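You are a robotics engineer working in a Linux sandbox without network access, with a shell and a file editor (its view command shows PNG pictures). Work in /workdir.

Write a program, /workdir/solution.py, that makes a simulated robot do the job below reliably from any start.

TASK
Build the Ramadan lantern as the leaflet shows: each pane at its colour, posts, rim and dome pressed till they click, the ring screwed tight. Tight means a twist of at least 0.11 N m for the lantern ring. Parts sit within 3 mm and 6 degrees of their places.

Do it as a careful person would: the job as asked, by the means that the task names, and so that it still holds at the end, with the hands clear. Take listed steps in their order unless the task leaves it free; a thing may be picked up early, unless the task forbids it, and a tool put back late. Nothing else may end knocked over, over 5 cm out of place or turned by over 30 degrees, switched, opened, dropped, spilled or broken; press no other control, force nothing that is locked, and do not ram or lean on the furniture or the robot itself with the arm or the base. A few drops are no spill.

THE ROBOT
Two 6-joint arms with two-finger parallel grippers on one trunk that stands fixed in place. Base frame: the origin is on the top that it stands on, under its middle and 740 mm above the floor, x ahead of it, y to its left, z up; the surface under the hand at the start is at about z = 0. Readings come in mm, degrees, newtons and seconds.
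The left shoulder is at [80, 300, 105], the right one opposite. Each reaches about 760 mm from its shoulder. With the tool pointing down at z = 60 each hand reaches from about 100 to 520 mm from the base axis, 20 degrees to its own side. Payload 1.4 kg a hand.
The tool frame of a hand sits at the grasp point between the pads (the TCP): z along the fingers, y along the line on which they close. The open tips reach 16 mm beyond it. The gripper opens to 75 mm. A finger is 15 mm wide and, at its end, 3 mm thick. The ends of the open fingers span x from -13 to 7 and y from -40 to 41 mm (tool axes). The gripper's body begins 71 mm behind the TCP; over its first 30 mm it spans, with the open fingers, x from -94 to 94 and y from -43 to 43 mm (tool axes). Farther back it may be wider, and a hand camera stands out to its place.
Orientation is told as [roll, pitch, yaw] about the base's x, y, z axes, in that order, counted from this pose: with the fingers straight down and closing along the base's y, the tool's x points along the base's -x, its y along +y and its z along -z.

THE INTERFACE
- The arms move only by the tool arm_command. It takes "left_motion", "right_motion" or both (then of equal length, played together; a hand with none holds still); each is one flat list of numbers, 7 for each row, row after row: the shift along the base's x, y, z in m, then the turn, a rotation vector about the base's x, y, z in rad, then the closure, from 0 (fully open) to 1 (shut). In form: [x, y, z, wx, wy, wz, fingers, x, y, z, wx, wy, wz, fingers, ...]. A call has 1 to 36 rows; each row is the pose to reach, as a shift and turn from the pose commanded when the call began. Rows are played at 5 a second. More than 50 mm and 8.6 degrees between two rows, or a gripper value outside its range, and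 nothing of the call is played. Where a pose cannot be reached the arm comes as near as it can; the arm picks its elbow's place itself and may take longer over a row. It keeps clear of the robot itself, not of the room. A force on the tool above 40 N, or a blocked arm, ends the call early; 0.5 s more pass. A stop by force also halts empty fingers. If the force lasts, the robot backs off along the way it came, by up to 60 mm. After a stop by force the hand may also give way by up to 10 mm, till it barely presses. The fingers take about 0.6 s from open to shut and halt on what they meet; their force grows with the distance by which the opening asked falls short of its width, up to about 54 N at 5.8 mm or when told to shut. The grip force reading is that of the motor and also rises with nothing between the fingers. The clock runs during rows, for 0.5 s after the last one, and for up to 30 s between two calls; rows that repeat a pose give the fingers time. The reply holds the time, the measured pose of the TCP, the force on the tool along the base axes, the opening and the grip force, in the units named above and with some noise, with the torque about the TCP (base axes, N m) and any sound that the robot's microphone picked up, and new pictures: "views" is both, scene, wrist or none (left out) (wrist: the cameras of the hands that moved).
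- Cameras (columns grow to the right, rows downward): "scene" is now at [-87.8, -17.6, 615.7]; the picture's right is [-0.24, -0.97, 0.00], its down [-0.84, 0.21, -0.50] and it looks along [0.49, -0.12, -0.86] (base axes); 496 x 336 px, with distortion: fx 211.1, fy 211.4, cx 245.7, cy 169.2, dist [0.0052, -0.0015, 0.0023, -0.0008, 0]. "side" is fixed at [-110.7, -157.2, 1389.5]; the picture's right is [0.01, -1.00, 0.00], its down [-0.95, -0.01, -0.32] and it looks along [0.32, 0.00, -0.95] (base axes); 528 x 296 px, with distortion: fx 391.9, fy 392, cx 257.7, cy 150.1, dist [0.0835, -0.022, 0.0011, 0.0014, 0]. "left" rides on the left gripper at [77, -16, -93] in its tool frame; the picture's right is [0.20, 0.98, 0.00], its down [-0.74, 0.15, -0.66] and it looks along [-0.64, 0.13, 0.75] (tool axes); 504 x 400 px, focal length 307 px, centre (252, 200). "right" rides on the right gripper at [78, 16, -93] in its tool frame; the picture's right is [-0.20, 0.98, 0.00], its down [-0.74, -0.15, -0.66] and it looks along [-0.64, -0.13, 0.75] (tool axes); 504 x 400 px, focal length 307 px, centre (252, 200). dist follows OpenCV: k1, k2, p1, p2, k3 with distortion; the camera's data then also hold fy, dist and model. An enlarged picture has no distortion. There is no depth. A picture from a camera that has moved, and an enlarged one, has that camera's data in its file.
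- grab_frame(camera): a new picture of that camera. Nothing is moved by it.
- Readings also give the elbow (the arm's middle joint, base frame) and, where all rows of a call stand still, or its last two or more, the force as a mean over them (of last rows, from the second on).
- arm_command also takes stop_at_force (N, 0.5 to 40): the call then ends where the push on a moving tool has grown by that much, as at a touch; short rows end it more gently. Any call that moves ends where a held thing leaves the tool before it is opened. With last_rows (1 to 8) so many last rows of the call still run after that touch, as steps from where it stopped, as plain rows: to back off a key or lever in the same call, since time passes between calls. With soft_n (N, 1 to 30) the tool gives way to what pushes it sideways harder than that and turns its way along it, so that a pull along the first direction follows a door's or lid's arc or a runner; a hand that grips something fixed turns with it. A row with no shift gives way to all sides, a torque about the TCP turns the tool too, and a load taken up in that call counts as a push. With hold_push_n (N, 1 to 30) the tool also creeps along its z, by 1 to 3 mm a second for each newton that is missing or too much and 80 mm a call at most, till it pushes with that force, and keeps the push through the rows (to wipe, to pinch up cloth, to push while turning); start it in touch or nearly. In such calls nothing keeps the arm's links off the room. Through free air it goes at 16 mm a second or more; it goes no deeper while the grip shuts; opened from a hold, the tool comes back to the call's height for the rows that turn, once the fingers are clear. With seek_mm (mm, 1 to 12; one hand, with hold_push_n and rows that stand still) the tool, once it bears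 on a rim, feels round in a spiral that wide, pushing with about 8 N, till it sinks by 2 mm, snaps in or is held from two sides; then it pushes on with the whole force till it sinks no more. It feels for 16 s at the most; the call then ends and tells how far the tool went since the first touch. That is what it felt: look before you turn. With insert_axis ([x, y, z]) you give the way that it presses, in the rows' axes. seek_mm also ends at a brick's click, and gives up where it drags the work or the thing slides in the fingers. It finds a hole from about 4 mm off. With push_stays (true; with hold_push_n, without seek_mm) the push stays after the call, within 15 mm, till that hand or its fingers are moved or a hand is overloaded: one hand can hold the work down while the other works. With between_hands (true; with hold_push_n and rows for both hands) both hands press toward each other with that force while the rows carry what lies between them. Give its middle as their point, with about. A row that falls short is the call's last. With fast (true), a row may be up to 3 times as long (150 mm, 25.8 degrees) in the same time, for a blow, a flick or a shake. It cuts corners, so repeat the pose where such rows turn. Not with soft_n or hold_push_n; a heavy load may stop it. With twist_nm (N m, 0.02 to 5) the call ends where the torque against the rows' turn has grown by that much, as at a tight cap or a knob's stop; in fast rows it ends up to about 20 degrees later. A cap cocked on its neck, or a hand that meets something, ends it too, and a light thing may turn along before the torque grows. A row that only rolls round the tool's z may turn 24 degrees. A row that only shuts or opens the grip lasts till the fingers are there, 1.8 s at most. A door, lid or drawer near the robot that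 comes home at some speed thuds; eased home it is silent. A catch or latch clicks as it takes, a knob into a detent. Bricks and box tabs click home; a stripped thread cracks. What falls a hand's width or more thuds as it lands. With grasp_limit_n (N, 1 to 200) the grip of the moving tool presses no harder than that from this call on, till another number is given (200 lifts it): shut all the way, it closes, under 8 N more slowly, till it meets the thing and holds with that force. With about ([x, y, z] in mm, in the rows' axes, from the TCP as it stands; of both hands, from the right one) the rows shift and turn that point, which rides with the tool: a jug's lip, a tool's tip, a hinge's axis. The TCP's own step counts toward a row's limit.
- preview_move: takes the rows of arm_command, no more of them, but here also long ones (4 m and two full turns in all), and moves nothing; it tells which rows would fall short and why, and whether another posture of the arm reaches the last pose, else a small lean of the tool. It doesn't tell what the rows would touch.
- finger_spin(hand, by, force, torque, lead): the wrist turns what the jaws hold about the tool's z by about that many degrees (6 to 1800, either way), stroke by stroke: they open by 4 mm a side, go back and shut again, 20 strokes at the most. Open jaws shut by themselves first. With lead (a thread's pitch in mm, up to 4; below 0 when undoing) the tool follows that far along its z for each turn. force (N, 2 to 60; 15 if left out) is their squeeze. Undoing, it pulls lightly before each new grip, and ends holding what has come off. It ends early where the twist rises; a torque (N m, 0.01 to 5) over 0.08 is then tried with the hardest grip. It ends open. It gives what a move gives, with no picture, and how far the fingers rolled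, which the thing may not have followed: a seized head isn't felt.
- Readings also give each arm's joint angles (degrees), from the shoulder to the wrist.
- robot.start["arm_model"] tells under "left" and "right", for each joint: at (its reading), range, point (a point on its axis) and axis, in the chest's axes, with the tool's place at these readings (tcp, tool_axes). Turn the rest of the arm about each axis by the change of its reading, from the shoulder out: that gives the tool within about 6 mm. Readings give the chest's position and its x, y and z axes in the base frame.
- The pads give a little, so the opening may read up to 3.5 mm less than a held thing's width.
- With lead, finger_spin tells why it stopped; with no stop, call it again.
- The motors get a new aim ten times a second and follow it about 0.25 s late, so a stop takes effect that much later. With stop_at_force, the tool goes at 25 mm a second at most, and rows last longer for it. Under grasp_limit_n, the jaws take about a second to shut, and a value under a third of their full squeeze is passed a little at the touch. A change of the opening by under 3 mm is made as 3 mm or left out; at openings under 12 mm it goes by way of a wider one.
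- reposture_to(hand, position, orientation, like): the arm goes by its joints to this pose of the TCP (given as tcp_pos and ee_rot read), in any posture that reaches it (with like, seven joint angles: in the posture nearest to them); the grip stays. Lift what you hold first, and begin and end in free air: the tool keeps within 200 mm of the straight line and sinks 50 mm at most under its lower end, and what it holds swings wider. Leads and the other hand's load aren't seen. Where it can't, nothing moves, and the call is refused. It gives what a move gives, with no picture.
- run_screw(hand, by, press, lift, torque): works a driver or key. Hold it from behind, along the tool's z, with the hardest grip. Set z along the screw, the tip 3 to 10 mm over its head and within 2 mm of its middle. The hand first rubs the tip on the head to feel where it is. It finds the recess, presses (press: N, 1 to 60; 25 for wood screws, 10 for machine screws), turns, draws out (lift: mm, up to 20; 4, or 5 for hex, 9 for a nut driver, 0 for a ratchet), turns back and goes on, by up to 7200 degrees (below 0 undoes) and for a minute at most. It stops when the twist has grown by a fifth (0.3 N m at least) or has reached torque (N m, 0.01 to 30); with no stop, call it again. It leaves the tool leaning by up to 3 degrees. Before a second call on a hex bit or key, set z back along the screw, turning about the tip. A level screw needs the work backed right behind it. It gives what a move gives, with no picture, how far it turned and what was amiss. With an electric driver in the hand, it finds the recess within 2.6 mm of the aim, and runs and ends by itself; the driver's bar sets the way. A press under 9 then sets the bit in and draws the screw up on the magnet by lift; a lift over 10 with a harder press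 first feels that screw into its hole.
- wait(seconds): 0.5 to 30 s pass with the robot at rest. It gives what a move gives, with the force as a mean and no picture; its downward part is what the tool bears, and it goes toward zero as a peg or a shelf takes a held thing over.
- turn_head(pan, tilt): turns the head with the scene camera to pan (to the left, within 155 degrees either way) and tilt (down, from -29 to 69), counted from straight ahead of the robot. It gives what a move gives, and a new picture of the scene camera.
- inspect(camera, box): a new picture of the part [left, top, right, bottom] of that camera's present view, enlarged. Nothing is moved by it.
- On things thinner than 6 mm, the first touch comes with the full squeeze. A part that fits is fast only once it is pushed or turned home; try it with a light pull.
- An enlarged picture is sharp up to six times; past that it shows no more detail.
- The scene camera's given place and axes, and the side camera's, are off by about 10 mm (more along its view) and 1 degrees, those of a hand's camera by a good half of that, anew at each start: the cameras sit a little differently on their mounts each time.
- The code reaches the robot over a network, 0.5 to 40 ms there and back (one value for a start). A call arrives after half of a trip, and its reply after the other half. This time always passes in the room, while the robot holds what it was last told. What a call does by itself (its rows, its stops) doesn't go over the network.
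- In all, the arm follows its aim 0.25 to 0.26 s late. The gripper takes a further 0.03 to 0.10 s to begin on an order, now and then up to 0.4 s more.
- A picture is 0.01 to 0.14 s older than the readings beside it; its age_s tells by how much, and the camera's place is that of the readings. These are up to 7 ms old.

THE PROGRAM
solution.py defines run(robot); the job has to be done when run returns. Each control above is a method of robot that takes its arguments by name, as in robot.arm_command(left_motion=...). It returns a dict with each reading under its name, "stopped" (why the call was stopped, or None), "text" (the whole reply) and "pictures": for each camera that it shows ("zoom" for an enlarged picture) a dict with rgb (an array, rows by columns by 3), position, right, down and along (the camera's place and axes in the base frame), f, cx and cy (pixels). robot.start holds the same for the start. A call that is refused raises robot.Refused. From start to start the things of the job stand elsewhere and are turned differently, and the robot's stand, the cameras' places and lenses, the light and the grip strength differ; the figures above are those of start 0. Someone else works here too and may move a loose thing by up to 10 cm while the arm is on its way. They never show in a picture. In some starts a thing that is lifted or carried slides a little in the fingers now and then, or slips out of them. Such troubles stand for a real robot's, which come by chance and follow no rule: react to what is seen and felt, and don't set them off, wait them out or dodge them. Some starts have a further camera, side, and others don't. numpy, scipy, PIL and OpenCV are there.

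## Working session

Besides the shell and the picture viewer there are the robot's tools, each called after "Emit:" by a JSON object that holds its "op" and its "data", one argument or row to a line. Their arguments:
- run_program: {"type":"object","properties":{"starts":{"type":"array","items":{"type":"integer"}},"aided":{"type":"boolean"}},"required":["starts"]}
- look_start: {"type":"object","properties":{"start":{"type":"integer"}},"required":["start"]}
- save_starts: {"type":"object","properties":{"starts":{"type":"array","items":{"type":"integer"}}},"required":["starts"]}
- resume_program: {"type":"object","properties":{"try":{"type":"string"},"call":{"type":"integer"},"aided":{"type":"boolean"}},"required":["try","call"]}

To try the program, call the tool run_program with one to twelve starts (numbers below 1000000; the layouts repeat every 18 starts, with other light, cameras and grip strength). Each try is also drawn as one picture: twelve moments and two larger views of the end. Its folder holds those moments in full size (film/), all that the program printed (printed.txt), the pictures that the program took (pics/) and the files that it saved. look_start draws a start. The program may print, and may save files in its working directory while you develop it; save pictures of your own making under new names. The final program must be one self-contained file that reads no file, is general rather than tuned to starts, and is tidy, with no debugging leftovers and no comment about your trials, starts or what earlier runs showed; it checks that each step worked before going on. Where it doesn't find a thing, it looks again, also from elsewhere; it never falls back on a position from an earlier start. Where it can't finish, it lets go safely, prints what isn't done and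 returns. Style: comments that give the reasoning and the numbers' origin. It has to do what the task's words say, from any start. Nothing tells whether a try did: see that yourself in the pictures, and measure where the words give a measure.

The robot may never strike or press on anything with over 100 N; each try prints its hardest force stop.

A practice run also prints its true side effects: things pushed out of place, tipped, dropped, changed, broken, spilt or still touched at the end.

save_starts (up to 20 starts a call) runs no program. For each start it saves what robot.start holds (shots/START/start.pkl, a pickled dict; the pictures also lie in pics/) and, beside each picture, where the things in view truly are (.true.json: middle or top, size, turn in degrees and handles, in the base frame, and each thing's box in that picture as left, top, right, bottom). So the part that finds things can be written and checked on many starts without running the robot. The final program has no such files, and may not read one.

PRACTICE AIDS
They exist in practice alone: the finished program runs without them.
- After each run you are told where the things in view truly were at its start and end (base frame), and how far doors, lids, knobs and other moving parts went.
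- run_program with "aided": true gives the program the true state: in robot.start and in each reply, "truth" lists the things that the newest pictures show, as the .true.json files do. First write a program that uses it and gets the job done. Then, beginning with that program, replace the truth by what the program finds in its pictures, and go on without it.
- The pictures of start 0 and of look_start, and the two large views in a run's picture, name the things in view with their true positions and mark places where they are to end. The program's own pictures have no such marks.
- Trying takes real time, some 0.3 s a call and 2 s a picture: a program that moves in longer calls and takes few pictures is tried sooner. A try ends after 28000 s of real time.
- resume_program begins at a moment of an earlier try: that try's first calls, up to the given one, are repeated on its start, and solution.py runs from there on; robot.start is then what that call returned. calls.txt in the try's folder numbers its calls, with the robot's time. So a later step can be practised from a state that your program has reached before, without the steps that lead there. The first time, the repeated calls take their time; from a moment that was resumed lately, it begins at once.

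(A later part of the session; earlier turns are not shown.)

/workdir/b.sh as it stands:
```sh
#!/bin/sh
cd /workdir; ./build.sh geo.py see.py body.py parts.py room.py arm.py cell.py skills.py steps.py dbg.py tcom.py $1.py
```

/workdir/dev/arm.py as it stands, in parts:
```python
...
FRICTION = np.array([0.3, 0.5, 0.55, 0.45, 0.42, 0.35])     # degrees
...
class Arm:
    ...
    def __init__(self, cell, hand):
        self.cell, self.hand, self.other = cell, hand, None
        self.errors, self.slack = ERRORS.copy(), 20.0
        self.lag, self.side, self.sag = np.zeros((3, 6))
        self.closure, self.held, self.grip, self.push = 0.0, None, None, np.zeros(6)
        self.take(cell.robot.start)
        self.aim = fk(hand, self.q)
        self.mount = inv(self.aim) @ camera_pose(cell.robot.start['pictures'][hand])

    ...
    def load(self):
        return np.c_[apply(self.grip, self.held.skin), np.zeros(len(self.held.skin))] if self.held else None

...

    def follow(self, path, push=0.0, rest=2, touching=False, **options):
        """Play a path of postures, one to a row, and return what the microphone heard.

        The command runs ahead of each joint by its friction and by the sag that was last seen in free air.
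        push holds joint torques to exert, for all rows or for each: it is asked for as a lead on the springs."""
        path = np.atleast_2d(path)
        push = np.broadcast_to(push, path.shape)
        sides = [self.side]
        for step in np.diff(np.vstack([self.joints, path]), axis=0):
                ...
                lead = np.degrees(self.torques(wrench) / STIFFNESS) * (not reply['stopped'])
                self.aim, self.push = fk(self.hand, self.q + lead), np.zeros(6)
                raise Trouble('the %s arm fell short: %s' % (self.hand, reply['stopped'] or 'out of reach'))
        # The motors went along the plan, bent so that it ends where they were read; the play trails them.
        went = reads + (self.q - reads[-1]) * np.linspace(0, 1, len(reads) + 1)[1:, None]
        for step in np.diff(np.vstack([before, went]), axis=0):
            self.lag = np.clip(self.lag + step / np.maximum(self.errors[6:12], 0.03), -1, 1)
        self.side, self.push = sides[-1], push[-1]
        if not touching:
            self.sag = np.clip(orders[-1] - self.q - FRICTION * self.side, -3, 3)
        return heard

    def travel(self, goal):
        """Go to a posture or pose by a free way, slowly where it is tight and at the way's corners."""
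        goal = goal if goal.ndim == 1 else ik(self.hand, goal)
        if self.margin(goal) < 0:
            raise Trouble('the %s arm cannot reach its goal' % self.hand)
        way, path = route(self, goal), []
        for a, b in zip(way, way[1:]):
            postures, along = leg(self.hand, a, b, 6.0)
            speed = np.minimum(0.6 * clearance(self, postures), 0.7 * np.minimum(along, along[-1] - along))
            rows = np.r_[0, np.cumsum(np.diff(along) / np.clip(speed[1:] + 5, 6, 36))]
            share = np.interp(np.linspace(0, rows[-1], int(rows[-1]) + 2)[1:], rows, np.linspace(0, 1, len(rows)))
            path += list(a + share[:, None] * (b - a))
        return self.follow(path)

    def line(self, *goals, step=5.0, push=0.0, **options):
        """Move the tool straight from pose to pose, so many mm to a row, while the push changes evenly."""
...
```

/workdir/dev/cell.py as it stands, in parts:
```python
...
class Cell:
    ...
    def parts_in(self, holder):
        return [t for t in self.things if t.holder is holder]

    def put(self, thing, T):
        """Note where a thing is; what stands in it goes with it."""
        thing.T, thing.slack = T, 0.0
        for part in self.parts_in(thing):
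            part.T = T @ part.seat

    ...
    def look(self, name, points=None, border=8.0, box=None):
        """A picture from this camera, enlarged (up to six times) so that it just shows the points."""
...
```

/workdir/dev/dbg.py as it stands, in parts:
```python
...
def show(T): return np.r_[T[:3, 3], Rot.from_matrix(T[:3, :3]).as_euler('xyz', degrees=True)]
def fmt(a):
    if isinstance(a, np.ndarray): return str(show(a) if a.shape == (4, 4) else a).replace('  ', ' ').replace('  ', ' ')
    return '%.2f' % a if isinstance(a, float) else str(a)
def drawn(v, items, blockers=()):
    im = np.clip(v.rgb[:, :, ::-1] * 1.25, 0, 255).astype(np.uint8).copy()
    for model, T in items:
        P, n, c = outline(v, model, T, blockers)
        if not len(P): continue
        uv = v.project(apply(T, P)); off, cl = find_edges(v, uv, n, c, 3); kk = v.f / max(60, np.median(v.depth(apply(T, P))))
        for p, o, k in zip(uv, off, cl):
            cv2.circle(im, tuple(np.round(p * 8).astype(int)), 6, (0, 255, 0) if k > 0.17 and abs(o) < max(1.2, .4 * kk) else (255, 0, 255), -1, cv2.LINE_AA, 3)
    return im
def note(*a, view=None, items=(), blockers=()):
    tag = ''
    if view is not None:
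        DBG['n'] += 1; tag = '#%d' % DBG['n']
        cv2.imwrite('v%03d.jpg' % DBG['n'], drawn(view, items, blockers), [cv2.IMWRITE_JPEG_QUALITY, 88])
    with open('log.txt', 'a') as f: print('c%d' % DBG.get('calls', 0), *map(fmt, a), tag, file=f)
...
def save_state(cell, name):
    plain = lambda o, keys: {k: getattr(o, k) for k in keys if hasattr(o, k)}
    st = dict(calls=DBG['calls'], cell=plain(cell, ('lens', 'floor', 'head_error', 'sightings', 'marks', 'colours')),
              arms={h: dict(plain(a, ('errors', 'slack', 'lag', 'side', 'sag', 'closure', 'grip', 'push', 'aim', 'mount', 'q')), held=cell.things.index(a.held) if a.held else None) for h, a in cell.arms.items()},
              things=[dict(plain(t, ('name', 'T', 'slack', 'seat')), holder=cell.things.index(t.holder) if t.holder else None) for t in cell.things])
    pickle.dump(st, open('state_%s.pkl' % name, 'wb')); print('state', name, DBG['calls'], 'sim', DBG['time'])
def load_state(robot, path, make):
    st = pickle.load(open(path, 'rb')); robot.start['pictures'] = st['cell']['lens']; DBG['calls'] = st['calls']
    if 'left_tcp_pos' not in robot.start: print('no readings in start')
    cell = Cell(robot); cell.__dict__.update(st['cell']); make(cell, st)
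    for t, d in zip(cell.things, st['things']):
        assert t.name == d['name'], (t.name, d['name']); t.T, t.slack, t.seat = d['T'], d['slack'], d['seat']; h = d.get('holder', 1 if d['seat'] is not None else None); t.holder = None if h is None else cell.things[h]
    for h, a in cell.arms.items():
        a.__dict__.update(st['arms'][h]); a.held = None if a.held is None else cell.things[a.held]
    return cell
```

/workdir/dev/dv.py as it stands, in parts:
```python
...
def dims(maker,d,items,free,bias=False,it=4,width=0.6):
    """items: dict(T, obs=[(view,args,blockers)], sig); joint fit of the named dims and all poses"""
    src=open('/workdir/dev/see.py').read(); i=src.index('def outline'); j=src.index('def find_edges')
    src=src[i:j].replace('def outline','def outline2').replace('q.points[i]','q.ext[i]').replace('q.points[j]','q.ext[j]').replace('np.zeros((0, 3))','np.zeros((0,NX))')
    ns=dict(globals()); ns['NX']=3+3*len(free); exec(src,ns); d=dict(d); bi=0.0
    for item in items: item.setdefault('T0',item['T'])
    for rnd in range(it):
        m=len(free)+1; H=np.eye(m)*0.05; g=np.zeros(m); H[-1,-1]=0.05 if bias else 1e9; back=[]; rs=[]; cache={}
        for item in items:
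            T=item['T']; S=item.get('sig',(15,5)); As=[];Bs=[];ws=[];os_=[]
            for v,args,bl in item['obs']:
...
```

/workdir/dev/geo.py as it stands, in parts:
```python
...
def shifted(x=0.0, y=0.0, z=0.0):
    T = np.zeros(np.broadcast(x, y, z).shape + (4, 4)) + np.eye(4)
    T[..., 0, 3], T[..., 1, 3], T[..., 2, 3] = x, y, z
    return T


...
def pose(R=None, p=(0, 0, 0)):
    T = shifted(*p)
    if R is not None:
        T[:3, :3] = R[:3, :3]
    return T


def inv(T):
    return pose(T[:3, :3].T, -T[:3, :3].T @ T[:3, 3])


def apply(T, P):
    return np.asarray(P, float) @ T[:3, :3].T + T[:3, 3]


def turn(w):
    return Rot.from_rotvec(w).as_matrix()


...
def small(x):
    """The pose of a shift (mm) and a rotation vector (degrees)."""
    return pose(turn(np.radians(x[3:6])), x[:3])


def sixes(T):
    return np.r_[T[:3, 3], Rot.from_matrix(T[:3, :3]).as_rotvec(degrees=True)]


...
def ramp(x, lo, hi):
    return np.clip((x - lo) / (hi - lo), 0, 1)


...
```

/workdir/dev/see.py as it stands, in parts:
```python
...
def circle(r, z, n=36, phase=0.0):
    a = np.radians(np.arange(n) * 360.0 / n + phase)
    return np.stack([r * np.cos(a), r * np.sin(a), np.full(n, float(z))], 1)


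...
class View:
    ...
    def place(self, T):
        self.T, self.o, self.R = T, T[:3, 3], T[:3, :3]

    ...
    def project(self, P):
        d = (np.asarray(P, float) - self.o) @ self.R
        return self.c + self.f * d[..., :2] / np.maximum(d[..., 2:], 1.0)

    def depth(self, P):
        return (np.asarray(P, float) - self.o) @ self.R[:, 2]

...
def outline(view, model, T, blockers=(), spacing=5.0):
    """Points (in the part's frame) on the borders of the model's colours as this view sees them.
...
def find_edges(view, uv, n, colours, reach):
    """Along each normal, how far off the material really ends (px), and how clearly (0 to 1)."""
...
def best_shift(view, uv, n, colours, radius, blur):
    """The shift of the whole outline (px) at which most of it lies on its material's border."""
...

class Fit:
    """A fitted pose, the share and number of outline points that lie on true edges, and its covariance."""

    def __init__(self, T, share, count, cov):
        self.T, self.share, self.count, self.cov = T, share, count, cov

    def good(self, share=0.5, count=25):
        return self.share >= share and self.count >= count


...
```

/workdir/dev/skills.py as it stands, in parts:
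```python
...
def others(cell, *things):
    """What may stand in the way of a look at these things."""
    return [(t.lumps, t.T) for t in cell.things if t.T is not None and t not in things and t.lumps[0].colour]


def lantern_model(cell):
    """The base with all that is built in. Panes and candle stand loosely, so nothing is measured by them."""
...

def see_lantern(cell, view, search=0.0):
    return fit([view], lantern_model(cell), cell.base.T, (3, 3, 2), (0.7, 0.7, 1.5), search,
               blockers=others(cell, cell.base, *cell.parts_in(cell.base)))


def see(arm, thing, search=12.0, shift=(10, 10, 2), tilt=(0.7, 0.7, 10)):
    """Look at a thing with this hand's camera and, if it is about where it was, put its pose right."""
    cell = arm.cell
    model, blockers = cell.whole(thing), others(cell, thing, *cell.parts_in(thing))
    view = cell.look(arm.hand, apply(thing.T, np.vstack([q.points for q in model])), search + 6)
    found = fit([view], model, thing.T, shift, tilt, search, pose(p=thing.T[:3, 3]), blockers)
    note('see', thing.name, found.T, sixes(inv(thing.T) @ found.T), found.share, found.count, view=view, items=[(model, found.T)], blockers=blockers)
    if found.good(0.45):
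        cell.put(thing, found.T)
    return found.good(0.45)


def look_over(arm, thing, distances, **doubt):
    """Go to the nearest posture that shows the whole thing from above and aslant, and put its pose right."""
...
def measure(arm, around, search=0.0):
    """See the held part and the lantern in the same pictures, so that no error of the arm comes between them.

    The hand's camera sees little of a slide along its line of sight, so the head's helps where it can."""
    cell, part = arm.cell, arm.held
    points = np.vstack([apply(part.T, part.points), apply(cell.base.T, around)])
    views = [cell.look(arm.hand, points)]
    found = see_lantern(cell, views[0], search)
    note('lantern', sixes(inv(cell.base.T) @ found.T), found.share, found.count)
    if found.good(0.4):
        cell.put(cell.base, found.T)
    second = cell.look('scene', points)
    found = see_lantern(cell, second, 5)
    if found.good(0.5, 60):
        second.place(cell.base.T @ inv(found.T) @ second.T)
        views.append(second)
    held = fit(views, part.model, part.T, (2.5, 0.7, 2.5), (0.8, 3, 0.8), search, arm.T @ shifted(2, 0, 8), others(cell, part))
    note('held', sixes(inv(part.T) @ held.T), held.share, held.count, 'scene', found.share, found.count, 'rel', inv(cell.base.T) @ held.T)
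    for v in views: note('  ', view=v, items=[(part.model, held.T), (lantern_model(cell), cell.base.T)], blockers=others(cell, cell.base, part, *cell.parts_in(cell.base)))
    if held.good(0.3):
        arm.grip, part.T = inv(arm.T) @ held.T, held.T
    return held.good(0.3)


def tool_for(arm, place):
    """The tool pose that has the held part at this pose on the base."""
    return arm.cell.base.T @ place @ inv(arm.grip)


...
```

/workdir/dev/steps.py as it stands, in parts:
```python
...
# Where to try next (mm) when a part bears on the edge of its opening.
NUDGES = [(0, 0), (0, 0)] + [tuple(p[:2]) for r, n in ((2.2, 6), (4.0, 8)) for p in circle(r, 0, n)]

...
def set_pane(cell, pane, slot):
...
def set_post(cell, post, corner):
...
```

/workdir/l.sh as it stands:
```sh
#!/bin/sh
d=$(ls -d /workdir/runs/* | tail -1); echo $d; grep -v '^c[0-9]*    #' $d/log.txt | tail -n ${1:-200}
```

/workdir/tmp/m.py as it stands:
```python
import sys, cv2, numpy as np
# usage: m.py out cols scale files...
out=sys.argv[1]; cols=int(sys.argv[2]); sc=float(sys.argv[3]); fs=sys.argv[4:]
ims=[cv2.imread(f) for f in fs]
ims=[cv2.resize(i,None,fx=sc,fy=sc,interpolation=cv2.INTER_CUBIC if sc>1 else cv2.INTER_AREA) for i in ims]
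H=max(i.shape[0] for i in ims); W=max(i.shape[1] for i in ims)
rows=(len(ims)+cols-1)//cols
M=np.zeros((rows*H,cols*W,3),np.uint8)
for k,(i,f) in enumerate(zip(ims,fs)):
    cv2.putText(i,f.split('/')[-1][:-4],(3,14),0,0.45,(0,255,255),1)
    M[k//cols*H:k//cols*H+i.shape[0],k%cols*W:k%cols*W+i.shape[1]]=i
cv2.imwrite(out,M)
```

```bash
cd /workdir; awk '{c=substr($1,2)+0} c>=317 && c<=350' runs/025_start12/log.txt | cut -c1-150; echo; awk '{c=substr($1,2)+0} c>=240 && c<=262' runs/025_start12/log.txt | cut -c1-150
```

```text
c317 grasp green pane 38.28 left [ -2.27 0. 97.93 180. 30. 180. ] 
c319 see green pane [469.1 274.01 -0.76 2.95 0.18 9.31] [-1.54 3.95 -1. 1.98 -0. -0.31] 0.88 112 #41
c321 see green pane [469.67 273.53 -0.63 2.89 0.6 9.04] [ 0.49 -0.56 0.16 -0.06 0.41 -0.29] 0.82 112 #42
c323 at grasp [-0.71 -0.53 -0.21 0.35 0.3 0.14] 
c324 closed 3.20 51.30 
c325 lifted 3.20 
c328 lantern [-1.14 -0.51 -0.77 -0.14 0.29 -0.69] 1.00 28 
c329 held [-0.08 0.64 0.6 0.19 -0. -0.09] 0.76 110 scene 0.76 143 rel [ 41.4 -23.91 51.85 -0.33 -0.1 60.43] 
c329    #43
c329    #44
c330 lantern [ 0.03 0.11 -0.02 -0.03 0.08 -0.01] 0.93 27 
c331 held [ 1.03 0.17 -0.35 0.08 -0.5 -0.05] 0.65 94 scene 0.74 141 rel [ 41.64 -23.03 51.4 -0.31 -0.66 60.39] 
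c331    #45
c331    #46
c334 hover 19.36 [-0.34 -0.24 0.2 -0.09 0.16 -0. ] 
c335 lantern [ 0.28 -0.85 1.1 0.52 0.21 0.12] 0.85 62 
c336 held [ 2.6 0.44 0.58 0.2 -1.21 -0.11] 0.68 104 scene 0.63 127 rel [ 41.18 -23.95 34.65 -0.38 5.28 59.72] 
c336    #47
c336    #48
c339 hover 2.81 [ 0.86 -0.7 -0.05 -0.23 -0.02 0.11] 
c340 peck (0, 0) -3.35 [ 0.43 -1.06 3.22 -0.8 -0.44 -0.26] [1.2, -1.5, 6.7] 
c342 lantern [0.15 0.2 0.81 0.64 0.35 0.14] 0.81 64 
c343 held [-2.52 -0.38 -0.28 -0.19 1.3 0.15] 0.63 101 scene 0.55 107 rel [ 40.25 -28.56 34.06 -1.02 7.61 59.91] 
c343    #49
c343    #50
c346 hover 2.49 [-0.36 -2.67 -3.16 -0.45 0.15 0.22] 
c347 peck (0, 0) 0.46 [ 0.38 -1.95 -0.64 -0.72 -0.32 0.14] [0.1, -1.5, 5.9] 
c349 lantern [ 0.17 0.77 1.87 0.72 0.59 -0.62] 0.67 40 
c350 held [-0.37 -0.22 -0.01 -0.15 0.23 0.01] 0.93 87 scene 0.28 50 rel [ 41.45 -26.01 28.17 -1.34 6.37 60.63] 
c350    #51

c240 lifted 2.90 
c243 lantern [ 4.55 1.89 1.14 -0.14 -0.11 0.29] 0.90 27 
c244 held [-0.35 0.07 5.06 -0.32 0.08 0.41] 0.87 157 scene 0.91 234 rel [-49.47 -23.99 54.56 0.35 0.35 -59.82] 
c244    #13
c244    #14
c245 lantern [ 1.12 -0.01 0.03 0.12 -0.12 -0.41] 0.88 29 
c246 held [ 0.6 0.03 2.47 -0.11 0.01 -0.02] 0.90 162 scene 0.92 233 rel [-49.97 -24.76 57.16 0.07 0.32 -59.43] 
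c246    #15
c246    #16
c248 hover 25.02 [ 0.65 -0.24 -0.29 -0.11 0.1 0.01] 
c249 lantern [-0.75 -1.01 0.55 -0.05 -0.59 0.31] 1.00 47 
c250 held [-1.17 -0.15 -0.83 0.09 0.32 0.08] 0.90 140 scene 0.95 233 rel [-44.52 -19.41 33.8 -0.41 6.84 -60.3 ] 
c250    #17
c250    #18
c253 hover 3.10 [ 0.22 1.25 2.16 0.34 -0.02 0.05] 
c254 lantern [ 0.06 -0.1 0.01 -0.1 -0.17 0.02] 0.95 41 
c255 held [ 1.32 0.26 -0.88 0.2 -0.94 -0.09] 0.88 142 scene 0.94 232 rel [-42.69 -21.6 36.16 0.53 5.27 -60.14] 
c255    #19
c255    #20
c256 hover 1.73 [ 0.18 0.37 -0.09 -0.09 -0.13 0.03] 
c257 peck (0, 0) 0.67 [ 0.45 0.2 -0.53 0.07 -0.15 0.05] [0.9, 0.2, 5.4] 
c259 lantern [-0.31 -0.35 -0.11 0.06 -0.35 0.4 ] 0.98 47 
c260 held [-0.1 -0.01 -1.64 0.05 -0.19 0.04] 0.89 130 scene 0.93 228 rel [-44.75 -20.67 32.59 -0.19 5.88 -60.35] 
c260    #21
c260    #22
c262 hover 2.94 [-0.08 0.17 -0.29 -0.03 -0.01 -0.14] 
```

```bash
cd /workdir; python3 tmp/m.py tmp/a.png 4 0.8 runs/025_start12/v0{47,48,49,50,13,14,21,22}.jpg
```

```text
(no output)
```

View /workdir/tmp/a.png

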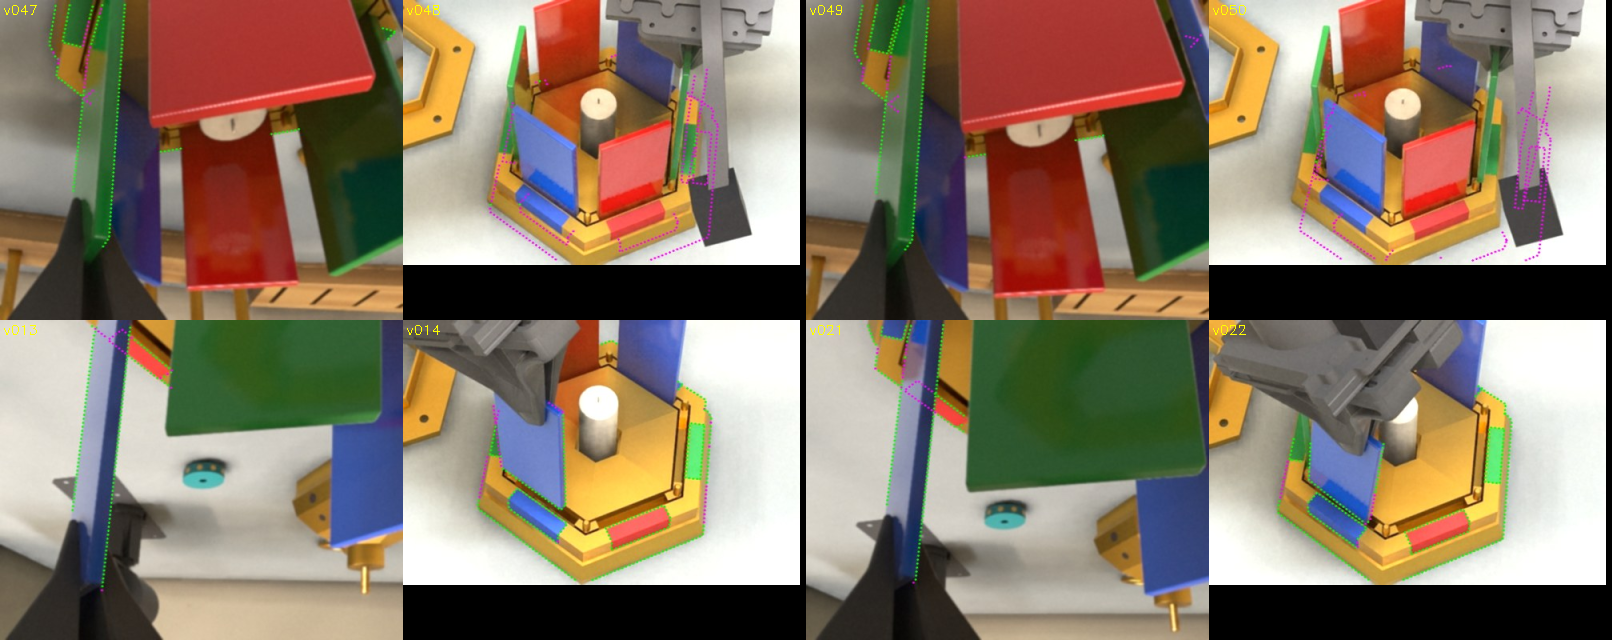

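```bash
cd /workdir; python3 - <<'E'
p='dev/see.py'; s=open(p).read()
i=s.index('class Fit:')
s=s[:i]+'''class Body:
    """A model whose pose T is to be fitted to pictures.

    shift (mm) and tilt (degrees) tell how far the guess may be off, along and about the axes of frame. After the
    fit, count and share tell how many of its outline points lie on true edges, and cov how sure the pose is."""

    def __init__(self, model, guess, shift, tilt, frame=None, blockers=()):
        self.model, self.guess, self.blockers = model, guess, blockers
        self.frame = guess if frame is None else frame
        self.sigma = np.concatenate([np.broadcast_to(shift, 3), np.radians(np.broadcast_to(tilt, 3))])
        self.middle = np.vstack([q.points for q in model]).mean(0)
        self.x, self.count, self.share, self.cov = np.zeros(6), 0, 0.0, None

    @property
    def motion(self):
        return self.frame @ pose(turn(self.x[3:]), self.x[:3]) @ inv(self.frame)

    @property
    def T(self):
        return small(sixes(self.motion @ self.guess))       # this keeps rounding from skewing the axes

    def rates(self, points, directions):
        """How far each of the six freedoms carries these points along these directions."""
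        d = directions @ self.frame[:3, :3]
        return np.c_[d, np.cross(apply(inv(self.frame), points) - self.x[:3], d)]

    def good(self, share=0.5, count=25):
        return self.share >= share and self.count >= count


def adjust(bodies, edges, width):
    """Least squares for the bodies' poses, in which edges much more than width mm off lose their say."""
    sigma = np.concatenate([b.sigma for b in bodies])
    for _ in range(4):
        H, g = np.diag(sigma ** -2.0), -np.concatenate([b.x for b in bodies]) / sigma ** 2
        for view, body, carrier, spots, n, target, weight in edges:
            eye = view.T if carrier is None else carrier.motion @ view.T
            P = apply(body.T, spots)
            d = apply(inv(eye), P)
            r = np.sum((target - view.c - view.f * d[:, :2] / d[:, 2:]) * n, 1)
            k = view.f / d[:, 2]
            dP = k[:, None] * np.c_[n, -np.sum(n * d[:, :2], 1) / d[:, 2]] @ eye[:3, :3].T
            J = np.hstack([b.rates(P, dP) * ((b is body) - (b is carrier)) for b in bodies])
            # Neighbouring points share their errors, so each counts as if it were good to 1.5 px only,
            # or to 0.4 mm where that is more: the models are no better.
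            w = weight / (1 + (r / np.maximum(0.6, width * k)) ** 2) ** 2 / np.maximum(1.5, 0.4 * k) ** 2
            H, g = H + J.T @ (J * w[:, None]), g + J.T @ (w * r)
        cov = np.linalg.inv(H)
        for i, (b, dx) in enumerate(zip(bodies, (cov @ g).reshape(-1, 6))):
            b.x = np.r_[b.x[:3] + dx[:3], Rot.from_matrix(turn(dx[3:]) @ turn(b.x[3:])).as_rotvec()]
            b.cov = cov[6 * i:6 * i + 6, 6 * i:6 * i + 6]


def fit_together(sights, search=0.0, reach=3.0):
    """Move bodies until their outlines lie on the edges in the views.

    Each sight is a view, a body seen in it, and None or another body that carries the view's camera along.
    search (mm) is how far to look for a body as a whole, reach (mm) how far for each edge."""
    bodies = list(dict.fromkeys(body for _, body, _ in sights))
    for part in (None,) * (search > 0) + (1.0, 1.0, 0.6, 0.35, 0.2, 0.0):
        edges, hits = [], {body: [] for body in bodies}
        for view, body, carrier in sights:
            T = body.T if carrier is None else inv(carrier.motion) @ body.T
            spots, n, colours = outline(view, body.model, T, body.blockers)
            if len(spots) < 6:
                continue
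            uv = view.project(apply(T, spots))
            k = view.f / max(view.depth(apply(T, body.middle)), 60.0)
            if part is None:
                move = best_shift(view, uv, n, colours, search * k, max(1.5, 0.6 * reach * k))
                edges.append((view, body, carrier, spots, n, uv + move, 0.2))
            else:
                off, clear = find_edges(view, uv, n, colours, max(3.0, reach * part * k))
                edges.append((view, body, carrier, spots, n, uv + off[:, None] * n, ramp(clear, 0.1, 0.35)))
                hits[body] += list((clear > 0.17) & (np.abs(off) < max(1.2, 0.4 * k)))
        adjust(bodies, edges, 1e3 if part is None else max(0.7 * reach * part, 0.25))
    for body in bodies:
        body.count = int(np.sum(hits[body]))
        body.share = body.count / max(len(hits[body]), 1)


def fit(views, model, guess, shift=10.0, tilt=3.0, search=0.0, frame=None, blockers=(), reach=3.0):
    body = Body(model, guess, shift, tilt, frame, blockers)
    fit_together([(view, body, None) for view in views], search, reach)
    return body


'''
open(p,'w').write(s)

p='dev/skills.py'; s=open(p).read()
i=s.index('def see_lantern'); j=s.index('def see(arm')
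s=s[:i]+'''def lantern_body(cell):
    return Body(lantern_model(cell), cell.base.T, (3, 3, 2), (0.6, 0.6, 1.2),
                blockers=others(cell, cell.base, *cell.parts_in(cell.base)))


'''+s[j:]
i=s.index("    views = [cell.look(arm.hand, points)]"); j=s.index('def tool_for')
s=s[:i]+'''    near, far = cell.look(arm.hand, points), cell.look('scene', points)
    lantern, seen = lantern_body(cell), lantern_body(cell)
    held = Body(part.model, part.T, (2.5, 0.6, 2.5), (0.7, 2.5, 0.7), arm.T @ shifted(2, 0, 8), others(cell, part))
    sights = [(near, lantern, None), (near, held, None)]
    fit_together([(far, seen, None)], 6)
    if seen.good(0.5, 60):
        far.place(inv(seen.motion) @ far.T)
        sights.append((far, held, lantern))
    fit_together(sights, search)
    note('lantern', lantern.x[:3], np.degrees(lantern.x[3:]), lantern.share, lantern.count, 'scene', seen.share, seen.count)
    note('held', held.x[:3], np.degrees(held.x[3:]), held.share, held.count, 'rel', inv(lantern.T) @ held.T)
    far.place(lantern.motion @ far.T)
    cell.put(cell.base, lantern.T)
    for v in (near, far): note('  ', view=v, items=[(part.model, held.T, others(cell, part)), (lantern.model, lantern.T, lantern.blockers)])
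    if held.good(0.3):
        arm.grip, part.T = inv(arm.T) @ held.T, held.T
    return held.good(0.3)


'''+s[j:]
open(p,'w').write(s)

p='dev/dbg.py'; s=open(p).read()
s=s.replace("""    for model, T in items:
        P, n, c = outline(v, model, T, blockers)""","""    for model, T, *bl in items:
        P, n, c = outline(v, model, T, bl[0] if bl else blockers)""")
s=s.replace("t.T, t.slack, t.seat = d['T']","t.T, t.slack, t.seat = None if d['T'] is None else small(sixes(d['T']))")
s=s.replace("def fmt(a):\n","def fmt(a):\n    if isinstance(a, tuple): a = np.array(a, float)\n")
open(p,'w').write(s)

p='dev/arm.py'; s=open(p).read()
s=s.replace('''        if not touching:
            self.sag = np.clip(orders[-1] - self.q - FRICTION * self.side, -3, 3)
''','''        if not touching:
            self.sag = np.clip(orders[-1] - self.q - FRICTION * self.side, self.free_sag - leeway, self.free_sag + leeway)
''').replace("rest=2, touching=False, **options","rest=2, touching=False, leeway=0.8, **options")
s=s.replace("self.lag, self.side, self.sag = np.zeros((3, 6))","self.lag, self.side, self.sag, self.free_sag = np.zeros((4, 6))")
s=s.replace('''        return self.follow(path)

    def line''','''        self.follow(path, leeway=3.0)
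        self.free_sag = self.sag

    def line''')
open(p,'w').write(s)
p='dev/dbg.py'; s=open(p).read()
s=s.replace("'side', 'sag',","'side', 'sag', 'free_sag',")
open(p,'w').write(s)
p='dev/steps.py'; s=open(p).read()
s=s.replace("NUDGES = [(0, 0), (0, 0)] + [tuple(p[:2]) for r, n in ((2.2, 6), (4.0, 8)) for p in circle(r, 0, n)]","NUDGES = [(0, 0), (0, 0)] + [tuple(p[:2]) for p in circle(2.2, 0, 4)]")
open(p,'w').write(s)
E
cat > dev/t15.py <<'E'
def main(robot):
    cell=load_state(robot,'/workdir/runs/025_start12/state_pane4.pkl',make)
    for slot in range(5,6):
        pane=[p for p in cell.panes if p.holder is not cell.base and p.name.startswith(cell.colours[slot])][-1]
        set_pane(cell,pane,slot)
        save_state(cell,'pane%d'%slot)
    look_over(cell.left,cell.racks[1],(250,330),search=15,shift=(10,10,3),tilt=(1,1,3))
    save_state(cell,'rack')
    set_post(cell,cell.posts[0],0)
    save_state(cell,'post0')
E
./b.sh t15; python3 - <<'E'
import pickle,numpy as np
st=pickle.load(open('/workdir/runs/025_start12/state_pane4.pkl','rb'))
T=st['things'][1]['T']; print(np.abs(T[:3,:3]@T[:3,:3].T-np.eye(3)).max())
E
```

```text
0.0006278294276509389
```

Emit:
{"op": "resume_program", "data": {
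  "try": "025_start12",
  "call": 317,
  "aided": true
}}

```text
start 12: the program ran to its end; ended at 812 s after 108 calls; force stops 0; side effects: none; picture: runs/026_start12/film.png
truly, at the start (base frame, mm): lantern base middle [335.0, -110.0, 19.0], turned -87.0 degrees; lantern candle middle [337.0, 400.0, 29.0], turned -149.0 degrees; red pane middle [461.0, 346.0, 56.0], turned 10.0 degrees; green pane middle [475.0, 268.0, 56.0], turned 10.0 degrees; blue pane middle [488.0, 189.0, 56.0], turned 10.0 degrees; red pane middle [468.0, 307.0, 56.0], turned 10.0 degrees; green pane middle [481.0, 228.0, 56.0], turned 10.0 degrees; blue pane middle [495.0, 149.0, 56.0], turned 10.0 degrees; lantern crown middle [174.0, -211.0, 6.0], turned -109.0 degrees; lantern post middle [452.0, 92.0, 54.0], turned -92.0 degrees; lantern post middle [451.0, 52.0, 54.0], turned -92.0 degrees; lantern post middle [449.0, 12.0, 54.0], turned -92.0 degrees; lantern post middle [448.0, -28.0, 54.0], turned -92.0 degrees; lantern post middle [447.0, -68.0, 54.0], turned -92.0 degrees; lantern post middle [445.0, -108.0, 54.0], turned -92.0 degrees; lantern rim middle [295.0, 138.0, 8.0], turned 111.0 degrees
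truly, at the end (base frame, mm): lantern base middle [232.0, -12.0, 19.0], turned -67.0 degrees; lantern candle middle [232.0, -12.0, 45.0], turned 127.0 degrees; red pane middle [187.0, -31.0, 67.0], turned -68.0 degrees; green pane middle [225.0, -60.0, 67.0], turned -8.0 degrees; blue pane middle [193.0, 17.0, 67.0], turned -127.0 degrees; red pane middle [276.0, 7.0, 67.0], turned -67.0 degrees; green pane middle [237.0, 36.0, 67.0], turned -8.0 degrees; blue pane middle [269.0, -40.0, 67.0], turned -127.0 degrees; lantern crown middle [174.0, -211.0, 6.0], turned -109.0 degrees; lantern post middle [254.0, -64.0, 79.0], turned -145.0 degrees; lantern post middle [451.0, 52.0, 54.0], turned -92.0 degrees; lantern post middle [449.0, 12.0, 54.0], turned -92.0 degrees; lantern post middle [448.0, -28.0, 54.0], turned -92.0 degrees; lantern post middle [447.0, -68.0, 54.0], turned -92.0 degrees; lantern post middle [445.0, -108.0, 54.0], turned -92.0 degrees; lantern rim middle [295.0, 138.0, 8.0], turned 111.0 degrees
state pane5 351 sim 729.4
state rack 353 sim 733.0
state post0 425 sim 811.7
real 855 sim 812 calls 425 arm 315 pics 27
```

```bash
cd /workdir; ./l.sh 70 | cut -c1-170
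```

```text
/workdir/runs/026_start12
c317 grasp green pane 38.28 left [ -2.27 0. 97.93 180. 30. 180. ] 
c319 see green pane [469.24 274.24 -0.65 2.89 0.2 9.35] [-1.36 4.16 -0.89 1.93 0.03 -0.28] 0.86 111 #1
c321 see green pane [469.64 273.68 -0.36 2.97 0.22 9.05] [ 0.31 -0.6 0.32 0.08 -0. -0.3 ] 0.78 105 #2
c323 at grasp [ 0.12 0.54 0.45 -0.31 0. -0.05] 
c324 closed 3.20 50.80 
c325 lifted 2.90 
c329 lantern [-1.1 -0.89 -0.7 ] [ 0.08 0.49 -0.24] 1.00 28 scene 0.74 137 
c329 held [-0.45 0.34 -1.01] [-0.05 1.06 0.01] 0.87 134 rel [ 41.69 -24.66 51.87 -0.97 0.87 59.99] 
c331 lantern [ 0.12 0.32 -0.22] [0. 0.22 0.09] 0.96 27 scene 0.75 142 
c331 held [-0.16 0.06 0.25] [ 0.03 -0.04 0.01] 0.86 130 rel [ 41.46 -24.74 52.11 -1.18 0.72 59.88] 
c333 hover 19.09 [0.16 0.41 0.39 0.15 0.17 0.12] 
c335 lantern [-0.04 -0.16 0.93] [ 0.09 0.07 -0.18] 0.91 62 scene 0.84 165 
c335 held [-1.3 0.05 -0.51] [-0.47 -3.23 0.71] 0.73 108 rel [ 42.37 -20.95 35.09 0.75 2.98 59.88] 
c338 hover 6.34 [-0.21 0.15 0.47 0.03 0.06 -0.06] 
c340 lantern [-0.05 0.29 -0.17] [0.05 0.11 0.01] 0.96 76 scene 0.81 158 
c340 held [ 1.43 -0.12 0.18] [ 0.41 2.8 -0.76] 0.75 125 rel [ 38.6 -32.92 35.87 -0.79 8.83 60.29] 
c343 hover 6.53 [ 1.84 1.52 2.8 0.05 -0.02 0.38] 
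c344 peck [0. 0.] 3.30 [-0.62 0.06 -3.11 0.11 -0.04 -0.26] [0.4, -1.8, 1.4] 
c345 upright [ 0.14 -0.07 4.15 -0.01 0.09 -0.11] [2.1, -2.0, 0.4] 
c348 lantern [ 1.1 -0.04 -1.43] [-0.05 -0.12 0.03] 0.93 62 scene 0.75 153 
c348 held [ 0.71 -0.12 -0.66] [-0.07 0.14 -0.23] 0.83 92 rel [ 40.72 -26. 18.22 -0.23 0.03 60.02] 
c348 pane down [-2.16 0.64 1.92 -0.23 0.03 0.02] [0.8, -1.2, 2.0] 
c353 see post rack [449.74 -3.95 -0.71 0.61 -0. -2.39] [ 0.93 4.09 -0.71 0.61 -0. -0.39] 0.96 472 #13
c353 grasp post 35.31 left [ -2.65 0. 107.52 180. 20. 180. ] 
c355 see post [452.03 97.31 1.98 0.5 -0.17 -17.39] [-2.2 0.74 -3.39 -0.08 -0.32 0. ] 0.98 106 #14
c357 see post [452.7 96.29 2.07 0.38 -0.22 -17.39] [ 0.94 -0.77 0.09 -0.12 -0.05 0. ] 0.99 90 #15
c361 at grasp [-0.62 -1.18 0.3 0.15 -0.24 0.07] 
c362 closed 2.90 50.60 
c363 lifted 2.90 
c366 lantern [-0.92 0.83 0.09] [-0.2 -0.27 0.21] 0.00 0 scene 0.80 146 
c366 held [-0.96 -0.04 0.91] [ 0.19 2.27 -0.08] 0.88 79 rel [69.74 -1.21 46.61 0.07 2.18 0.02] 
c368 lantern [ 0.11 -0.24 0.05] [-0.06 -0.11 0. ] 0.00 0 scene 0.81 145 
c368 held [-0.47 0.19 0.36] [ 0.19 0.42 -0.09] 0.89 81 rel [69.57 -1.2 46.27 -0.08 2.7 0.03] 
c371 hover 14.24 [-3.52 0.3 0.45 0.06 0.28 -0.12] 
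c373 lantern [-1.02 0.98 0.09] [-0.04 -0.06 0.15] 0.00 0 scene 0.81 149 
c373 held [-0.4 0.08 0.53] [ 0.06 -0.49 -0.04] 0.58 21 rel [54.45 -0.82 41.04 0.14 -0.17 -0.29] 
c376 hover 3.48 [-0.57 -1.48 -1.08 -0.17 0.14 -0.01] 
c378 lantern [0.41 0.02 0.07] [-0.02 -0.03 0.01] 0.00 0 scene 0.78 146 
c378 held [-0.68 -0.37 0.61] [ 0.66 -0.35 -0.25] 0.62 45 rel [55.78 -2.85 39.56 -0.82 -0.21 -0.12] 
c381 hover 3.25 [-0.39 0.16 -2.24 -0.12 0.09 -0.1 ] 
c382 peck [0. 0.] -0.75 [ 0.05 -0.43 0.75 -0.13 -0.25 -0.05] [0.9, -0.6, 2.8] 
c385 lantern [-0.37 -0.01 -0.04] [ 0.02 0.02 -0. ] 0.00 0 scene 0.80 145 
c385 held [ 0.57 0.25 -0.2 ] [-0.07 -0.67 0. ] 0.61 27 rel [57.15 0.13 43.66 0.03 -0.84 -0.14] 
c387 hover 2.76 [ 0.19 -0.75 -0.18 -0.09 0.13 -0.18] 
c388 peck [0. 0.] -1.04 [ 0.88 0.18 0.88 0.13 -0.66 0.24] [0.4, -1.2, 4.1] 
c391 lantern [-0.53 0.34 0. ] [-0.01 -0.02 0.05] 0.00 0 scene 0.81 148 
c391 held [0.29 0.33 0.05] [-0.16 -0.2 0.03] 0.63 22 rel [56. 0.87 40.8 0.34 -0.28 0.03] 
c394 hover 2.72 [-0.84 0.2 -0.06 -0. 0.22 0.02] 
c395 peck [2.2 0. ] -0.57 [ 4.01 -0.37 0.68 -0.07 -0.67 -0.09] [0.0, -1.6, 2.9] 
c398 lantern [ 2.39 -0.94 0.16] [ 0.11 0.19 -0.15] 0.00 0 scene 0.81 148 
c398 held [ 0.12 -0.26 -0.05] [ 0.54 -1.53 -0.18] 0.67 49 rel [57.83 -0.26 41.49 -0.71 -1.89 0.01] 
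c401 hover 2.89 [ 1.7 -1.54 0.15 -0.18 -0.19 -0.18] 
c402 peck [0. 2.2] -0.44 [ 1.7 1.21 0.57 -0.04 -0.6 -0.06] [0.4, -0.7, 4.1] 
c405 lantern [-1.5 -0.33 -0.29] [-0. -0.03 -0.03] 0.00 0 scene 0.80 146 
c405 held [-0.12 0.51 -0.3 ] [-0.83 -0.04 0.26] 0.98 42 rel [58.21 5.23 39.97 0.9 -0.16 0.04] 
c408 hover 6.67 [-0.63 0.06 -1.22 0.05 0.14 -0.21] 
c410 lantern [1.08 1.35 0.62] [ 0.07 0.04 -0.17] 0.86 6 scene 0.81 152 
c410 held [-0.12 0.07 0.3 ] [-0.01 -1.25 -0.01] 0.93 26 rel [53.78 -0.87 39.15 0.03 -1.13 -0.13] 
c413 hover 2.09 [-0.4 -0.58 -2.93 -0.16 0.55 0.08] 
c414 peck [-2.2 0. ] 6.12 [-3.12 -0.27 -6.02 -0.07 0.44 -0.11] [0.5, -2.4, 1.7] 
c415 press 0  [-2.79 -0.16 1.29 -0.01 0.03 -0.03] [-1.1, -2.3, 3.0] 2.90 
c416   TEXT None ['heard: snap'] ['stopped', 'text', 'time', 'heard', 'truth', 'pictures'] 
c416 press 5 snap [ 1.89 0.38 0.72 0.13 -1.22 -0.04] [-0.4, -3.1, 7.7] 2.90 
c417 press 10  [ 3.26 0.54 1.44 0.21 -1.93 -0.05] [-0.5, -2.0, 12.6] 2.90 
c418 press 15  [ 3.79 0.72 1.78 0.31 -2.45 -0.14] [-1.8, -0.5, 15.6] 2.90 
c419 press 20  [ 2.63 0.65 0.9 0.36 -2.8 -0.18] [-0.9, -1.3, 20.8] 2.90 
c420 press 25  [ 2.95 0.81 -2.41 0.41 -2.91 -0.26] [-1.8, -1.3, 24.7] 2.90 
c423 lantern [-0.7 -0.69 -0.33] [-0.06 -0.06 0.07] 0.71 5 scene 0.78 140 
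c423 held [ 0.15 0.01 -0.05] [-0.06 1.43 0.02] 0.72 13 rel [58.98 1.93 30.03 0.57 -2.14 -0.16] 
c423 post down [ 5.23 1.8 -0.16 0.5 -3.57 -0.17] 
```

```bash
cd /workdir; python3 tmp/m.py tmp/a.png 4 0.8 runs/026_start12/v0{07,08,09,10,18,19,22,23}.jpg
```

```text
(no output)
```

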